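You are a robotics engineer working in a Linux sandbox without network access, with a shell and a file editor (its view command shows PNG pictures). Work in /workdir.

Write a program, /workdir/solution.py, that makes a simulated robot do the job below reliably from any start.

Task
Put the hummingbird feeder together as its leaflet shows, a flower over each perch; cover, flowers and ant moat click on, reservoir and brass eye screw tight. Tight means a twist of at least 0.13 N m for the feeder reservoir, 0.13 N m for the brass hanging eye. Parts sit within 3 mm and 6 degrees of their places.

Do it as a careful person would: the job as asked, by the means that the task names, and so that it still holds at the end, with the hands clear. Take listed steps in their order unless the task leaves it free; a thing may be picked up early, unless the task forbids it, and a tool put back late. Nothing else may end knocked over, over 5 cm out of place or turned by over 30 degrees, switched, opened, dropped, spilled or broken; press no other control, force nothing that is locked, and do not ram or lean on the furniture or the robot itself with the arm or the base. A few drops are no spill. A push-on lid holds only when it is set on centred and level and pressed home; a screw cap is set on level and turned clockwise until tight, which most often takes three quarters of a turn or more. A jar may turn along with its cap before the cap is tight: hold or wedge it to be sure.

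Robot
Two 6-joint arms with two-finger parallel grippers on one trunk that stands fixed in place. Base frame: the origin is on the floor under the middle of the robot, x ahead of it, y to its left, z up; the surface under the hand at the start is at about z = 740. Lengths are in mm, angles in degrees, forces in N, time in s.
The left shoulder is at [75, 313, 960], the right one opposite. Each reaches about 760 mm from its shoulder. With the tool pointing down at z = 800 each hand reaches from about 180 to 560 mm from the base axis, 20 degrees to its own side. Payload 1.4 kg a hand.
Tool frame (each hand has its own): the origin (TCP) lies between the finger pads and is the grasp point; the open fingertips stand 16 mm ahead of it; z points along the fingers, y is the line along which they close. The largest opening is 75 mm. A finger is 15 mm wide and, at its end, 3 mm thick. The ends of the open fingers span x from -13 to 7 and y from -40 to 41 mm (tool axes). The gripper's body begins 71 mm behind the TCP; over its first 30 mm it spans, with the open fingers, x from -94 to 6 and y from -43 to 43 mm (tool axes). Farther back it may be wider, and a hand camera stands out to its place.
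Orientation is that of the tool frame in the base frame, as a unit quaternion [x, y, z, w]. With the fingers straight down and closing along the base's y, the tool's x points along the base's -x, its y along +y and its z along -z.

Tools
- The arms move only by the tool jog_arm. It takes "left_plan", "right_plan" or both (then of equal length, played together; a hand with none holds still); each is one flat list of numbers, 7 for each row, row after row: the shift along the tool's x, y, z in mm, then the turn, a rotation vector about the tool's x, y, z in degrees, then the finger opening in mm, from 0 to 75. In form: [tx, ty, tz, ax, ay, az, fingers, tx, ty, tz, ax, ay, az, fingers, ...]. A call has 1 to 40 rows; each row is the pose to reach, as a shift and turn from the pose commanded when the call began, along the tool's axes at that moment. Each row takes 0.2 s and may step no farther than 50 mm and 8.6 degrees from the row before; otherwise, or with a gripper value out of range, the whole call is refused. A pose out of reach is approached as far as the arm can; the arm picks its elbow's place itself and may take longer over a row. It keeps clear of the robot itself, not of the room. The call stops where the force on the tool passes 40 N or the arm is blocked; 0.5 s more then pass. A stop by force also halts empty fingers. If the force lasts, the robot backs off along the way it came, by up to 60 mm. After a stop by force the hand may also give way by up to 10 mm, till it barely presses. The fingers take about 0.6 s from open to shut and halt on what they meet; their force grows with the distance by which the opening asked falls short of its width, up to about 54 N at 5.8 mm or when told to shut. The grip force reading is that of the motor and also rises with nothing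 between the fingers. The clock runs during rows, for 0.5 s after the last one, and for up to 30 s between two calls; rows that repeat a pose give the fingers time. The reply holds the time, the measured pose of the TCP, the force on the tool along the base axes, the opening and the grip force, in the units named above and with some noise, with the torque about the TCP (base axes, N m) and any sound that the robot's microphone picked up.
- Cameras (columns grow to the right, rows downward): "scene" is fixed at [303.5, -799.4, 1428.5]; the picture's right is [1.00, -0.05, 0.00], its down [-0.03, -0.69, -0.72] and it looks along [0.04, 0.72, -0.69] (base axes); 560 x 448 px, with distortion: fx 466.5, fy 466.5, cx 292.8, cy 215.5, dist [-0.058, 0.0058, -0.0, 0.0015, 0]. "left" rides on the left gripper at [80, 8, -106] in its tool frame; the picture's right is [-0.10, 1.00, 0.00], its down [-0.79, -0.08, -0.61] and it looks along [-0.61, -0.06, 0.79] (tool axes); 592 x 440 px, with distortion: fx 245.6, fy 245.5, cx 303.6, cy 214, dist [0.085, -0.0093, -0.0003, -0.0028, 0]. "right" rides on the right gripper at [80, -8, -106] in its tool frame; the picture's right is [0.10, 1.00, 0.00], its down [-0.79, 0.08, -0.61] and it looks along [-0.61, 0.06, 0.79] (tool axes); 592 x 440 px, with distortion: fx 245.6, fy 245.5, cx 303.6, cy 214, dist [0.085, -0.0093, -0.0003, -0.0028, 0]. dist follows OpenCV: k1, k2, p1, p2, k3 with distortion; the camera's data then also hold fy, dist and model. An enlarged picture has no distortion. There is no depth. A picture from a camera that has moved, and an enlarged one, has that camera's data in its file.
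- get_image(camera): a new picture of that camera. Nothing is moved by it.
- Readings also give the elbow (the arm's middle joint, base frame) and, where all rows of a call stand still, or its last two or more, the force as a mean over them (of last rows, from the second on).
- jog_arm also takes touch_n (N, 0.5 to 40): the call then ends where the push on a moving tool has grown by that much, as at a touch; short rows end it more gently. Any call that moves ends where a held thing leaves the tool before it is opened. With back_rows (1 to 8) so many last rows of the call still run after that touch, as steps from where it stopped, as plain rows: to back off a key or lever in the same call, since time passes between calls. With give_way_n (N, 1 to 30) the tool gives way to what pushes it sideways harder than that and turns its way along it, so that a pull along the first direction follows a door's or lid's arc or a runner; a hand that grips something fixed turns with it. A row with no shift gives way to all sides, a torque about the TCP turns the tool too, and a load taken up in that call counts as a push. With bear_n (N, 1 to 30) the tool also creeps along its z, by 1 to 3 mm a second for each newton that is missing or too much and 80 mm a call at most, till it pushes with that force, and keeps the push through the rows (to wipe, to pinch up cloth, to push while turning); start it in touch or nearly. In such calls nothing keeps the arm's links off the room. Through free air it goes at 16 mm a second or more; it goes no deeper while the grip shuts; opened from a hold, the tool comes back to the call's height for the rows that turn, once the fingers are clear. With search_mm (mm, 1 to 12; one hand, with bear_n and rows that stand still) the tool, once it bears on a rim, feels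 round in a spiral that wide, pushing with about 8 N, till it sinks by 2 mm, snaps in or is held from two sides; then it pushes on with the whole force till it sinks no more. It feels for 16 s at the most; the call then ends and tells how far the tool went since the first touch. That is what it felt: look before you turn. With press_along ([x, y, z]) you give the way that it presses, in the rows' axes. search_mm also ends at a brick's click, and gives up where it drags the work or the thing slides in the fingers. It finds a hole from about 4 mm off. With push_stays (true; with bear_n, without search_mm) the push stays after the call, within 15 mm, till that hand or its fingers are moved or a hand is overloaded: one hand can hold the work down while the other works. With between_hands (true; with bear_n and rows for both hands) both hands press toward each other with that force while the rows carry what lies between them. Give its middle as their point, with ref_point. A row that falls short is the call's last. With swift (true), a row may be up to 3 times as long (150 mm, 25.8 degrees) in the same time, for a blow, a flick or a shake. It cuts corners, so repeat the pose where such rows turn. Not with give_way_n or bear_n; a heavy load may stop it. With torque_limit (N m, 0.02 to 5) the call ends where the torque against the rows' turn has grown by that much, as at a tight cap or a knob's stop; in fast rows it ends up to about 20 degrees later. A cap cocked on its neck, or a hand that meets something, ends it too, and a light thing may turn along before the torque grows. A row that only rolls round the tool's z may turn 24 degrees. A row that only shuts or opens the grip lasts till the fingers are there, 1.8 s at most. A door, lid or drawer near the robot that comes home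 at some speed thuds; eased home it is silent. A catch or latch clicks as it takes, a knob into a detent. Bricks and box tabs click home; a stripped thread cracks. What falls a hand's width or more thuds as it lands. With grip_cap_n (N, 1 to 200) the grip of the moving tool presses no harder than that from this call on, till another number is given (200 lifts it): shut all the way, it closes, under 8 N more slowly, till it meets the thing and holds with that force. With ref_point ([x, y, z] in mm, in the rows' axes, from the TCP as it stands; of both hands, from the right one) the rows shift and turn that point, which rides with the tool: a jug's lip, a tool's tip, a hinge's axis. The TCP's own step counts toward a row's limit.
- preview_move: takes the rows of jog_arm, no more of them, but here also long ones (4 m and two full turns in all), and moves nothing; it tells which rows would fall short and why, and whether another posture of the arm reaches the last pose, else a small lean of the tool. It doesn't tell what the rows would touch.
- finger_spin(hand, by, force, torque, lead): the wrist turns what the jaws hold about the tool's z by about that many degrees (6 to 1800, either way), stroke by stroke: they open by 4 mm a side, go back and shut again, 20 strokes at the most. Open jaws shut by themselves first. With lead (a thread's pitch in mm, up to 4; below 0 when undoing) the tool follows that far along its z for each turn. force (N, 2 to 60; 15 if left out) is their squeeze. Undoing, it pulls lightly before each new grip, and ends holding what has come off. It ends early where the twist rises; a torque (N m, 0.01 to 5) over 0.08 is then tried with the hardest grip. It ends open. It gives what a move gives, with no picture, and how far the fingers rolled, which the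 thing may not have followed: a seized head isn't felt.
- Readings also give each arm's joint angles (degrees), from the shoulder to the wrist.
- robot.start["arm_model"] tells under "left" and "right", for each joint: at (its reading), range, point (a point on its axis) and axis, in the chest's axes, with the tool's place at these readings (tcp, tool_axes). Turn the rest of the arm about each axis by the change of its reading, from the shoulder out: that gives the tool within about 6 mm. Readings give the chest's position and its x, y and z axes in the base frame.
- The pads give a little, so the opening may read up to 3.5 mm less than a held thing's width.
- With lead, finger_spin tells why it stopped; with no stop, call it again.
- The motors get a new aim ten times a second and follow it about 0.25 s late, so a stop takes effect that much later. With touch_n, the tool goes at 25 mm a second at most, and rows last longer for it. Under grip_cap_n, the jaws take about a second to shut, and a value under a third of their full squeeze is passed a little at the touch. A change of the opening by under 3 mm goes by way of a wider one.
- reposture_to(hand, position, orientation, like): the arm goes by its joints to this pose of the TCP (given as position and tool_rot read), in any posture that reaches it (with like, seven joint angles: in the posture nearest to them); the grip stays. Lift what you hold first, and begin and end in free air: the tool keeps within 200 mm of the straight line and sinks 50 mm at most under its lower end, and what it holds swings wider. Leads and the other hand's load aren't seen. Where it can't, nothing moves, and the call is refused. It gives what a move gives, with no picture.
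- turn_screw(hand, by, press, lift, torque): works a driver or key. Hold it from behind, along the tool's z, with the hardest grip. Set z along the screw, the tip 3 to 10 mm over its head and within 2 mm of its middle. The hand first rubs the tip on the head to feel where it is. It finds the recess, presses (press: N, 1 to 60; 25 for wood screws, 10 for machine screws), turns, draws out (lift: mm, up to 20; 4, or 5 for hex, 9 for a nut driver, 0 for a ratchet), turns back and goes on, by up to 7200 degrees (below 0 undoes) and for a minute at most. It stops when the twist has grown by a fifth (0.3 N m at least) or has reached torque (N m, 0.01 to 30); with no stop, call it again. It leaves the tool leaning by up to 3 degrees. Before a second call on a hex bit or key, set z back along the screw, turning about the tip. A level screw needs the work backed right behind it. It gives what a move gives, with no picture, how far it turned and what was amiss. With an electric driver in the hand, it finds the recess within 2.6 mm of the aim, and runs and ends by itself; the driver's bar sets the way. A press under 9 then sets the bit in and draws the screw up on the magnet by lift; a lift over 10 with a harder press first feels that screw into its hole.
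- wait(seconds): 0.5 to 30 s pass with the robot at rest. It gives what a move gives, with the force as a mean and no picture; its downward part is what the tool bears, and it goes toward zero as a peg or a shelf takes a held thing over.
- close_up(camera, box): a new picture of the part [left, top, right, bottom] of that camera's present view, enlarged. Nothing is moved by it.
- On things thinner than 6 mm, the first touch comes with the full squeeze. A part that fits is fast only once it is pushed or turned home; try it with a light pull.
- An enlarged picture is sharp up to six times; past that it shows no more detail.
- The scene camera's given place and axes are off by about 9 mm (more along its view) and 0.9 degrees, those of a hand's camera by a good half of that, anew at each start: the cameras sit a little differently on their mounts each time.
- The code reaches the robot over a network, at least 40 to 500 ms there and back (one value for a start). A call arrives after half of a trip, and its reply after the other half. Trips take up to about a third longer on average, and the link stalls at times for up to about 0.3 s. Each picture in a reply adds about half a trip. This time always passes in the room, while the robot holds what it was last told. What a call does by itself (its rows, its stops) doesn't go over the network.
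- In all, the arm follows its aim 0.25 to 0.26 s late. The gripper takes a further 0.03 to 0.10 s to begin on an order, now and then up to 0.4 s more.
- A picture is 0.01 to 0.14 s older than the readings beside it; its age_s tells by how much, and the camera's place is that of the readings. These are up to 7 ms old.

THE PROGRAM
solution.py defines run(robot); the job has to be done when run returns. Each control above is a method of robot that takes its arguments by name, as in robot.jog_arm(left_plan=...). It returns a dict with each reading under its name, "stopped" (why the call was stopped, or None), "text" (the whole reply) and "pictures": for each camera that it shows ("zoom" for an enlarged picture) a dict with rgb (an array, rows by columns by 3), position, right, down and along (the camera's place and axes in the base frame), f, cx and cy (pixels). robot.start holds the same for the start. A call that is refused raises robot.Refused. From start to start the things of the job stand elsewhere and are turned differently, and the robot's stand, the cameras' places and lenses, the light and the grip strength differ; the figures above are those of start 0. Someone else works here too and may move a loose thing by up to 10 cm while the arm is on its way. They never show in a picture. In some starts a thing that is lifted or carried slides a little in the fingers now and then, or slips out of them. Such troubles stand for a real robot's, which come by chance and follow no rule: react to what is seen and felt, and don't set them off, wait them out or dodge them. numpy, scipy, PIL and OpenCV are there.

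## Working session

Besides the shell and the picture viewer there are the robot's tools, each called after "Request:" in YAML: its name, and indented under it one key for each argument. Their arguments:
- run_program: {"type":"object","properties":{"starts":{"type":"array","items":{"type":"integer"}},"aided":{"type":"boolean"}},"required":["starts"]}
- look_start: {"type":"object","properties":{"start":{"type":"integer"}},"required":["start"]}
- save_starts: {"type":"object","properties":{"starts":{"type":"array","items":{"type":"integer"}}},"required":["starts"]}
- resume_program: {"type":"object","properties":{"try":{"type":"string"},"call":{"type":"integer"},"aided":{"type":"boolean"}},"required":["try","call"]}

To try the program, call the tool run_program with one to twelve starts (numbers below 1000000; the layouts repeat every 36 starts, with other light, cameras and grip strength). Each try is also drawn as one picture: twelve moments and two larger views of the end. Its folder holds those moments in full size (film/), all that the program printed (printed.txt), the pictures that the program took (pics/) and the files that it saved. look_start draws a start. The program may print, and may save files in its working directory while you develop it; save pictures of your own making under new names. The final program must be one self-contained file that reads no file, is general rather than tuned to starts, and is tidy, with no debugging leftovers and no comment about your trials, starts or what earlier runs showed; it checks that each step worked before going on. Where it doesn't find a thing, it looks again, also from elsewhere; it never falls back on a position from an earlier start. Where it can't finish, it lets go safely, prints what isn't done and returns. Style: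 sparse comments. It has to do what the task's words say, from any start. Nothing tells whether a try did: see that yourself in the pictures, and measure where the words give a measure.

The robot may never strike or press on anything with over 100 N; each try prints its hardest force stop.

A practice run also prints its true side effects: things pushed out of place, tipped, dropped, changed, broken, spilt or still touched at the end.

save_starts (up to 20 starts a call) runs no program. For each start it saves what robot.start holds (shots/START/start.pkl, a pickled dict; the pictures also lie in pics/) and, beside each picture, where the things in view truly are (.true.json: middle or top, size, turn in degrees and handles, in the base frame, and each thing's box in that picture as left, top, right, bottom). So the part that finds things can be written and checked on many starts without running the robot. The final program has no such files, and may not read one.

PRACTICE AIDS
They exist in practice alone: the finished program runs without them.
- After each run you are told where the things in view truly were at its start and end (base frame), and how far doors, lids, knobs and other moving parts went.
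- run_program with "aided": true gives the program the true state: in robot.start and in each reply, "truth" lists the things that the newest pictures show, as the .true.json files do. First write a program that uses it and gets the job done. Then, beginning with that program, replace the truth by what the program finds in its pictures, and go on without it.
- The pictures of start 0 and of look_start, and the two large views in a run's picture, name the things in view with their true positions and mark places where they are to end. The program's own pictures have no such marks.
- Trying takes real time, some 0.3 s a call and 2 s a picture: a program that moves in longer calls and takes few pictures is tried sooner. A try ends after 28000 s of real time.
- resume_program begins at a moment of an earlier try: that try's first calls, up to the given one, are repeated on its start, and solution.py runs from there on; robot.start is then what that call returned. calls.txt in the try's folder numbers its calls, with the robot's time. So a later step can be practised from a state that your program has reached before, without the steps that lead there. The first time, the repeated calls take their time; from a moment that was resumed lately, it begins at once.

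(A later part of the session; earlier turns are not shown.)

View /workdir/tmp/m.png

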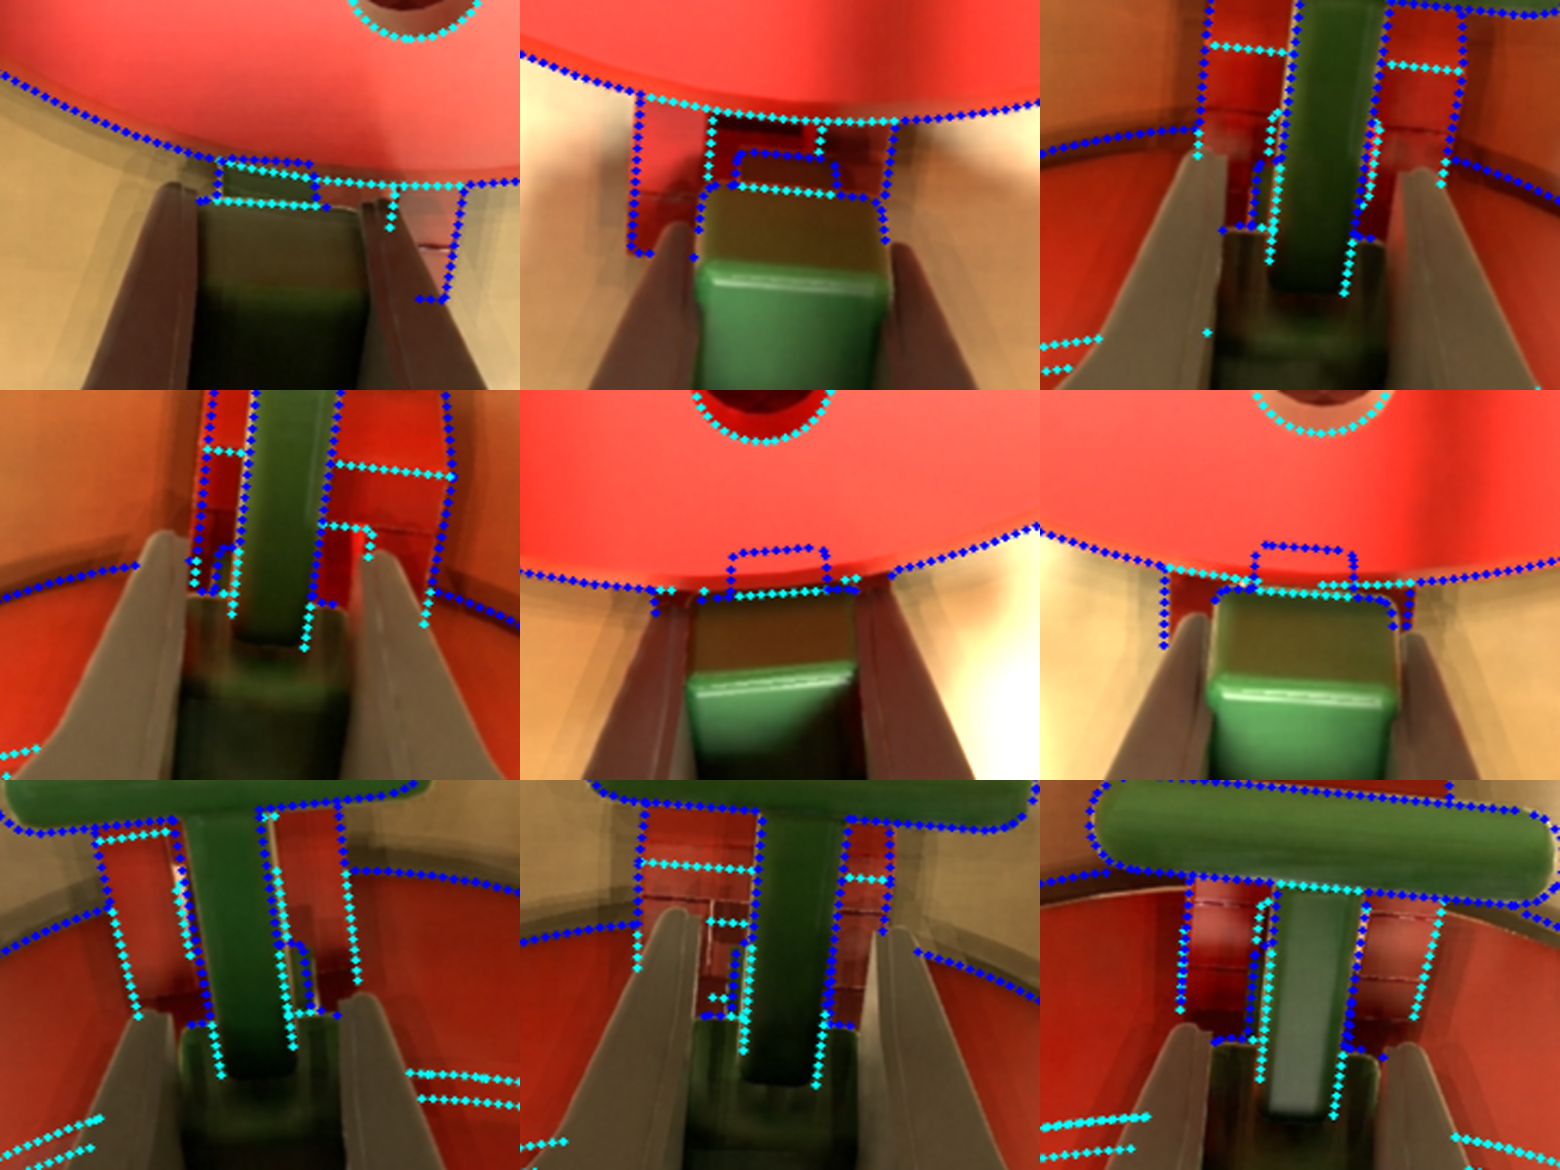

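```bash
cd /workdir; wc -l src/*.py; cat src/l_job.py
```

```text
   102 src/a_geom.py
   121 src/b_mesh.py
   120 src/c_parts.py
   234 src/d_vision.py
    66 src/e_kin.py
   245 src/f_arm.py
   113 src/g_world.py
   282 src/h_find.py
   387 src/i_plan.py
   337 src/j_cell.py
   185 src/k_hands.py
   429 src/l_job.py
  2621 total
# ---------------------------------------------------------------- the job

# How deep a part must sink to have found its hole, the push that it may need for that, and those that take it home.
FITS = {"cover": (4, 0, (5, 10, 16)), "perch": (4, 0, (2, 5, 9)), "flower": (3.5, 8, (12, 18, 25)), "gasket": (0, 0, ()),
        "reservoir": (3, 0, ()), "moat": (3, 0, (6, 12, 18)), "eye": (2, 0, ())}
# A thread's pitch, its whole turn, the push and the twist that tighten it, and the opening between strokes.
Thread = collections.namedtuple("Thread", "pitch turn force twist opening")
THREADS = {"reservoir": Thread(3.4, 735, 14, 0.2, 75), "eye": Thread(1.1, 1065, 14, 0.18, 58)}
# Where a fingertip may press a part home: radius and height.
PRESS_SPOTS = {"cover": (44, 12.5), "moat": (25, 34), "flower": (0, 18), "perch": (0, 13.8)}


def about(axis, angle, T, pitch=0.0):
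    """T screwed about the z of a pose."""
    return axis @ pose(rot_z(angle), (0, 0, pitch * angle / 360)) @ inv(axis) @ T


class Search:
    """The errors with which a part may be seen against its hole, largest along the camera's ray, and their weights."""

    def __init__(self, ray):
        random, n = np.random.default_rng(0), 8000
        self.errors = 0.5 * random.normal(size=(n, 3)) + 1.3 * random.normal(size=(n, 1)) * unit(ray)
        self.errors *= random.choice([1, 1, 1, 2.5], (n, 1))
        self.weights = np.ones(n)

    @property
    def rise(self):
        return np.average(self.errors[:, 2], weights=self.weights)

    def aim(self):
        chance = np.histogram2d(*-self.errors[:, :2].T, 49, [(-6.125, 6.125)] * 2, weights=self.weights)[0]
        return (np.array(divmod(np.argmax(cv2.GaussianBlur(chance, (0, 0), 2.8)), 49)) - 24) / 4

    def missed(self, landed, ledge):
        """Notes where the foot came to rest, from the middle of the hole's rim. Toward a ledge it rests higher."""
        truly = landed + self.errors
        self.weights *= 1 - 0.88 * np.exp(-norm(truly[:, :2], axis=1) ** 4)
        self.weights *= np.exp(-(truly[:, 2] + 0.4 - 4.1 * (truly @ ledge > 2.6)) ** 2 / 1.3) + 0.06


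class Job(Hands):
    """The steps of the leaflet."""

    known, unease, patience = False, 0, 12

    def sight_seat(self, arm, parent, reach):
        """Sights the base and, far above it, the moat as well."""
        self.sight(arm, self.base, reach)
        if parent.kind == "moat":
            view = self.close_up(arm, parent, 10)
            found = max((fit([view], parent.shape, parent.T, wide, (wide, wide, 0.7, 0.5, 0.5, 1)) for wide in (3, 8)),
                        key=lambda found: found.score)
            DEV.fit(view, parent.shape, parent.T, found, "top")  # dev
            if found.score > 0.6:
                parent.put(shifted(parent.T, (found.T - parent.T)[:3, 3] * (1, 1, 0)), parent.parent)
            elif found.shown > 0.4 and found.score < 0.4:
                raise Trouble("the moat is not where it was")

    def land(self, arm, offset):
        """Lowers the load until it stops or is in its hole. Returns where it stopped, or None if it went in."""
        part = arm.load
        deep, force, _ = FITS[part.kind]
        DEV.path = [offset()]  # dev
        for _ in range(4):
            before = offset()
            if before[2] > 0:
                arm.dip(before[2] + 1.5, part.foot)
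            else:
                arm.glide(raised(arm.T, min(-deep - 2 - before[2], -2)), 2, rest=1)
            DEV.path.append(offset())  # dev
            if offset()[2] < 0.5 - deep or offset()[2] > before[2] - 0.7:
                break
        landed = np.r_[before[:2], offset()[2]]
        if force and offset()[2] > -deep:
            arm.push(force, apply(inv(arm.T), part.foot))
            DEV.path.append(offset())  # dev
        return landed if deep and offset()[2] > 0.5 - deep else None

    def has_slid(self, arm):
        part, before, foot = arm.load, arm.load.pose, apply(inv(arm.T), arm.load.foot)
        if self.check_hold(arm) and norm(apply(inv(arm.T), part.foot) - foot) > 1.3:
            return True
        part.pose = before
        return False

    def enter(self, arm, parent, seat):
        """Starts the load into its hole. After a miss it lifts a little and lands on the likeliest spot left."""
        part, entry = arm.load, ENTRY[arm.load.kind]
        ledge = -(parent.T @ seat)[:3, 0] * (part.kind == "perch")

        def hand_at(height, aside=(0, 0)):
            return shifted(parent.T @ seat, (*aside, entry + height)) @ inv(part.pose)

        def tip():
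            return apply(inv(arm.T), part.foot)

        def offset():
            return part.foot - apply(hand_at(-search.rise), tip())

        self.travel(arm, self.above(arm, hand_at(6), 26))
        arm.rest(2)
        if not self.check_hold(arm):
            raise Trouble("the %s is not seen in the fingers" % part.kind)
        self.sight(arm, self.base)
        arm.glide(hand_at(5), 10, rest=1)
        arm.settle(hand_at(4.5), 1.5, tip(), tries=3)
        for attempt in range(18):
            afresh = attempt == 0 or attempt % 3 == 2 and self.has_slid(arm)
            if afresh or not self.track(arm):
                self.sight_seat(arm, parent, 3)
            if afresh:
                search = Search(part.foot - (arm.T @ arm.eye)[:3, 3])
            arm.settle(hand_at(-search.rise, search.aim()), 0.35, tip(), tries=6, rise=0)
            self.base.stay = None
            landed = self.land(arm, offset)
            DEV.say("peck", part.kind, search.aim(), "rise %.1f" % search.rise, *DEV.path, "F", arm.force)  # dev
            if landed is None:
                return
            search.missed(landed - UP * search.rise, ledge)
            rim = max(offset()[2], 0)
            for _ in range(3):
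                if offset()[2] < rim + 1.5:
                    arm.dip(offset()[2] - rim - 3, part.foot)
        arm.failures.append(arm.T)
        raise Trouble("the %s did not find its hole" % part.kind)

    def free_seats(self, kind):
        return [seat for seat in SEATS[kind][1] if all(norm((part.pose - seat)[:2, 3]) > 9 for part in self.fitted(kind))]

    def drive(self, arm, parent, seat):
        """Takes the load from the mouth of its hole to its seat, or onto its thread. Tells whether it got there."""
        part, snaps = arm.load, self.snaps
        left = THREADS[part.kind].pitch * THREADS[part.kind].turn / 360 if part.kind in THREADS else 0
        arm.glide(raised(arm.T, (parent.T @ seat - part.T)[2, 3] + left - 1), 3, rest=1)
        DEV.say("down", gap(parent.T @ seat, part.T), arm.force)  # dev
        if left:
            self.base.put(shifted(self.base.T, (part.T - parent.T @ seat)[:3, 3] * (1, 1, 0)))
            return True
        for force in FITS[part.kind][2]:
            if self.snaps <= snaps and (part.kind != "perch" or (part.T - parent.T @ seat)[2, 3] > 1.2):
                arm.push(force, part.pose[:3, 3])
                DEV.say("push", force, gap(parent.T @ seat, part.T), arm.force, self.snaps - snaps)  # dev
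                arm.push(0, (0, 0, 0), 2)
        if self.snaps > snaps:
            return True
        seen = self.check_hold(arm)
        self.sight_seat(arm, parent, 4)
        miss = gap(parent.T @ seat, part.T)
        DEV.say("home?", seen, miss)  # dev
        return seen and norm(miss[:2]) < 4.5 and miss[2] < 4 and norm(miss[3:5]) < 10

    def fit_part(self, kind):
        """Takes a loose part of a kind, puts it on a free seat and checks that it sits there."""
        if not self.loose(kind):
            raise Trouble("no loose %s is in sight" % kind)
        part = min(self.loose(kind), key=lambda part: norm(part.middle - self.base.middle)
                   + 1000 * sum(norm(part.middle - spot) < 25 for spot in self.tried))
        self.tried.append(part.middle)
        parent = next(thing for thing in self.things if thing.kind == SEATS[kind][0])
        seats = [seat @ pose(rot_z(a)) for seat in self.free_seats(kind) for a in range(0, 360, TURN_STEPS[kind])]
        DEV.say("=====", kind)  # dev
        arm, goal = self.fetch(part, raised(parent.T @ np.array(seats), ENTRY[kind] * (kind == "gasket")))
        seat = min(seats, key=lambda seat: norm(gap(parent.T @ seat, goal)))
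        snaps = self.snaps
        for tries_left in (2, 1, 0):
            self.enter(arm, parent, seat)
            if kind == "gasket" or self.snaps > snaps or self.drive(arm, parent, seat) or not tries_left:
                break
            there = arm.T
            arm.glide(self.above(arm, there, 22), 5, rest=1)
            if self.snaps > snaps:
                arm.glide(there, 5, rest=1)
                break
        arm.load = None
        part.parent, part.hand, part.pose = parent, None, seat
        part.firm = kind in ("perch", "gasket") or kind in PRESS_SPOTS and self.snaps > snaps
        if kind in THREADS:
            return self.tighten(part, arm)
        if kind == "cover":
            self.seat_cover(part, COVER_LEAD)
        self.let_go(arm, {"cover": 20, "moat": 18}.get(kind, 10))
        self.withdraw(arm)
        self.check_fit(arm, part)

    def check_fit(self, arm, part):
        arm.rest(1, 75)
        if part.kind == "cover":
            self.measure_cover(arm)
        else:
            self.sight(arm, self.base)
        if self.shows(self.close_up(arm, part, 10), part) is False:
            arm.failures.append(backed(arm.T, -55))
            part.put(part.T)
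            part.firm = part.examined = False
            with contextlib.suppress(Trouble):
                self.locate(arm, part, 40)
            raise Trouble("the %s is not on its seat" % part.kind)

    def press(self, part):
        """Presses a part with the shut fingertips; tells whether it clicked."""
        radius, height = PRESS_SPOTS[part.kind]
        spots = [pose(rot_z(a)) @ pose(rot_y(lean) @ rot_z(yaw) @ DOWN, (radius, 0, height)) @ pose(p=(0, 0, -16))
                 for a in range(45, 360, 90) for lean in range(0, 41, 10) for yaw in range(0, 360, 30)]
        poses = part.T @ np.array(spots)
        options = [(cost, arm, [backed(T, 6), backed(T, 40)])
                   for arm in self.arms for cost, T in zip(working_strain(arm, poses, 40), poses)]
        arm, (near, far) = easiest(options, 2, self.things, 3)
        spot, snaps, tip = inv(part.T) @ backed(near, -6), self.snaps, (0, 0, 16)
        arm.failures.append(near)
        self.travel(arm, far, 40)
        arm.rest(2, 40)
        self.sight(arm, self.base)
        arm.grip(0)
        arm.glide(backed(part.T @ spot, 6), 12, rest=1)
        arm.settle(backed(part.T @ spot, 6), 1.5, tip, tries=2)
        arm.glide(backed(part.T @ spot, -2), 2.5, rest=1)
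        for force in (6, 12, 20):
            if self.snaps <= snaps:
                arm.push(force, tip)
        DEV.say("pressed", part.kind, gap(part.T @ spot, arm.T), arm.force, self.snaps - snaps)  # dev
        arm.push(0, tip, 2)
        arm.glide(backed(arm.T, 40), 15, rest=1)
        self.base.stay, part.firm, part.pressed = None, True, True
        return self.snaps > snaps

    def secure(self):
        """Presses home whatever was heard to come loose."""
        for part in self.fitted("cover") + self.fitted("moat") + self.fitted("cover") + self.fitted("flower"):
            if self.popped:
                with contextlib.suppress(Stuck):
                    self.press(part)
        self.popped = 0

    def span(self, arm, axis, T):
        """How far an arm can turn clockwise about an axis from a pose."""
        poses = np.array([about(axis, -a, T) for a in range(0, 271, 10)])
        others = [thing for thing in self.things if thing.root is not self.base]
        fair = (arm.angles(poses)[1] > 4) & (np.abs(np.diff(arm.angles(poses[[0, *range(28)]])[0][:, 5])) < 40)
        count = np.argmin(np.r_[fair, False])
        while count > 1 and room(poses[:count:2], 60, others) < 12:
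            count -= 2
        return 10 * (count - 1)

    def regrip(self, part, arm):
        """Takes a threaded part from above, as far back as the wrist goes. Without an arm at it, one comes first."""
        holds = [grasp for grasp in grasps(part.kind) if grasp.lean == -10 and not grasp.cost]
        holds = [grasp for grasp in holds if grasp.width == min(hold.width for hold in holds)]
        spans = [(self.span(hand, part.T, part.T @ grasp.T), hand, grasp) for hand in self.arms for grasp in holds]
        spans = [entry for entry in spans if entry[0] >= 30]
        if not spans:
            raise Stuck("no hand can turn the %s here" % part.kind)
        span, hand, grasp = max(spans, key=lambda entry: entry[0] + 100 * (entry[1] is arm)
                                - 10 * min(strain(entry[1], (part.T @ entry[2].T)[None])[0], 30))
        opening, there, swung = THREADS[part.kind].opening, part.T @ grasp.T, False
        hand.failures.append(there)
        if hand is arm:
            now = arm.T
            turn = (heading(there[:, 1]) - heading(now[:, 1])) % 360
            for by in (turn, turn - 360):
                way = [between(about(part.T, by * k, now), about(part.T, by * (k - 1), there), k)
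                       for k in np.linspace(0, 1, int(abs(by) / 8) + 8)[1:]]
                q, spare = arm.angles(np.array(way))
                if not swung and spare.min() > 2 and np.abs(np.diff(q, axis=0)).max() < 30:
                    swung = arm.follow(way, rest=1)
        if not swung:
            if arm:
                self.withdraw(arm)
            self.travel(hand, way_out(hand, there, opening, self.things), opening)
            hand.rest(3, opening)
            self.sight_seat(hand, part.parent, 4)
            hand.glide(part.T @ grasp.T, 12, rest=1)
        self.sight_seat(hand, part.parent, 3)
        hand.settle(part.T @ grasp.T, 1.0, tries=3)
        hand.grip(0)
        DEV.say("regrip", part.kind, "span", span, "width %.1f of %.1f" % (hand.width, grasp.width), bool(swung))  # dev
        if abs(hand.width + 0.8 - grasp.width) > 4:
            raise Trouble("the %s is not between the fingers" % part.kind)
        hand.failures.pop()
        return hand

    def stroke(self, arm, part, most, pace, force):
        """Bears down on a threaded part and turns it clockwise; tells how far, and whether the twist stopped it."""
        pitch, twist = THREADS[part.kind].pitch, THREADS[part.kind].twist
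        axis, tip = part.T, apply(inv(arm.T), part.T[:3, 3])
        arm.push(force, tip)
        start = arm.T
        angles = np.arange(pace, min(self.span(arm, axis, start), most) + 1, pace)
        stopped = len(angles) and arm.follow([about(axis, -a, start, pitch) for a in angles], rest=1, force=force,
                                             tip=tip, torque_limit=twist)["stopped"]
        turned = (heading(start[:, 1]) - heading(arm.T[:, 1]) + 30) % 360 - 30
        DEV.say("stroke", part.kind, "%.0f of %s" % (turned, angles[-1:]), bool(stopped), arm.force, arm.torque)  # dev
        part.pose = part.pose @ pose(rot_z(-turned))
        part.turned += turned
        self.base.stay = None
        return turned, bool(stopped)

    def straighten_cover(self, arm, eye):
        """By the tight eye in the fingers, eases the cover loose, turns it back and clicks it on again."""
        start, tip = arm.T, apply(inv(arm.T), eye.T[:3, 3])
        for aside in (2, -2, 4, -4):
            if not self.popped:
                arm.push(14, tip)
                arm.follow([shifted(arm.T, aside * unit(start[:3, 1] * (1, 1, 0)))], rest=2, force=14, tip=tip)
                DEV.say("pry", aside, gap(start, arm.T), arm.force, self.popped)  # dev
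        arm.push(0, tip, 2)
        arm.glide(raised(start, 3), 1, rest=1)
        for _ in range(4):
            self.base.stay = None
            turn = self.measure_cover(arm)
            if not self.popped or abs(turn) < 1.2:
                break
            arm.follow([about(eye.T, -a, arm.T) for a in np.linspace(0, turn, int(abs(turn) / 2) + 3)[1:]], rest=2)
        arm.glide(raised(arm.T, start[2, 3] - arm.T[2, 3] - 1), 1.5, rest=1)
        for force in (4, 8):
            if self.popped:
                arm.push(force, tip)
        arm.push(0, tip, 2)
        DEV.say("straightened", self.popped)  # dev

    def tighten(self, part, arm=None):
        """Screws a part home stroke by stroke, until the twist keeps stopping the hand.

        While the thread runs freely the hand is light, so as not to lever the cover off, and it only nudges the eye round.
        For the rest of the way it bears down, so that the table keeps the base from turning.
        """
        arm, thread, stops = arm or self.regrip(part, None), THREADS[part.kind], 0
        for _ in range(14):
            free = thread.turn - 60 - part.turned
            loosely = free > 15 and part.turned > 60 and arm.width < 10
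            if loosely:
                arm.grip(arm.width + 5)
            if free < 15 or self.stroke(arm, part, free, 7, 0 if loosely else 2)[1] and not loosely:
                force, stopped = thread.force + np.clip(-free / 30 - 5, 0, 10), True
                while stopped and not part.firm:
                    turned, stopped = self.stroke(arm, part, 130, 3 if stops == 0 else 2, force)
                    stops = stopped * (1 + stops * (turned < 12))
                    part.firm = stops >= (2 if part.turned > thread.turn - 25 else 5)
            arm.push(0, (0, 0, 0), 2)
            held = part.T
            self.sight(arm, self.base, 8)
            part.put(pose(held[:3, :3], part.T[:3, 3]), part.parent)
            if part.firm and part.kind == "eye" and abs(self.measure_cover(arm)) > 2.2:
                self.straighten_cover(arm, part)
            arm.grip(thread.opening)
            DEV.say("turned %.0f" % part.turned, part.firm)  # dev
            if part.firm or self.popped:
                return self.withdraw(arm)
            arm = self.regrip(part, arm)
        raise Trouble("the %s does not come tight" % part.kind)

    def undone(self):
        """The kinds of parts that are not all firmly in place, in the leaflet's order."""
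        return [kind for kind in ORDER if sum(part.firm for part in self.fitted(kind)) < COUNTS[kind]]

    def arrange(self, kind):
        """Moves the feeder if the next parts are better fitted with it elsewhere."""
        early, late = self.loose("cover", "perch", "flower"), self.loose("gasket", "reservoir", "moat", "eye")
        seats, unease, self.unease = self.free_seats("perch"), self.unease, 0
        if kind not in ("cover", "perch", "flower"):
            self.move_base(15, lambda poses: screwing_costs(self.arms, poses, late))
        elif unease or kind != "flower":
            self.move_base(90 if len(seats) in (0, 4) else 360, lambda poses: trimming_costs(self.arms, poses, early, seats)
                           + np.minimum(screwing_costs(self.arms, poses, late), DETOUR + 4), unease)

    def step(self):
        """Does the next thing that is to be done."""
        if self.popped:
            return self.secure()
        kind = self.undone()[0]
        self.arrange(kind)
        for part in self.fitted(kind):
            if not part.firm:
                return self.tighten(part) if kind in THREADS else self.press(part)
        self.fit_part(kind)

    def clear_hands(self):
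        """Sets down what is held, opens the fingers and takes the arm away."""
        arm = self.working
        if arm is not None:
            if arm.load is not None:
                with contextlib.suppress(Blocked):
                    arm.push(0, (0, 0, 0), 2)
                    arm.glide(self.above(arm, arm.T, 30), 10)
                self.set_aside(arm)
            else:
                if arm.opening < 2:
                    self.let_go(arm, 18)
                with contextlib.suppress(Blocked):
                    self.withdraw(arm)
            self.park(arm)

    def inspect(self):
        """Looks the finished feeder over from two sides."""
        turns = []
        for side in (-75, 75):
            arm = self.visit(self.arms, apply(self.base.T, (0, 0, 60)), 330, side)
            self.audit(arm)
            turns.append(self.measure_cover(arm))
        DEV.say("final cover", turns)  # dev
        if abs(np.mean(turns)) > 3.3 and not self.undone():
            self.fitted("eye")[0].firm = False
            raise Trouble("the flowers are not over the perches")

    def assemble(self):
        troubles = 0
        while troubles < self.patience:
            try:
                if not self.known:
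                    self.clear_hands()
                    self.survey()
                    self.known = True
                while self.popped or self.undone():
                    self.step()
                    DEV.save(self)  # dev
                self.inspect()
                if not self.undone():
                    break
            except Trouble as trouble:
                print("Starting over from a new look:", trouble)
                DEV.trouble(self, trouble)  # dev
                troubles, self.known, self.unease = troubles + 1, False, 12 if isinstance(trouble, Stuck) else 0.1
        with contextlib.suppress(Trouble):
            self.clear_hands()
        print("Not done: " + ", ".join(self.undone()) if self.undone() else "The feeder is assembled.")


def run(robot):
    Job(robot).assemble()
```

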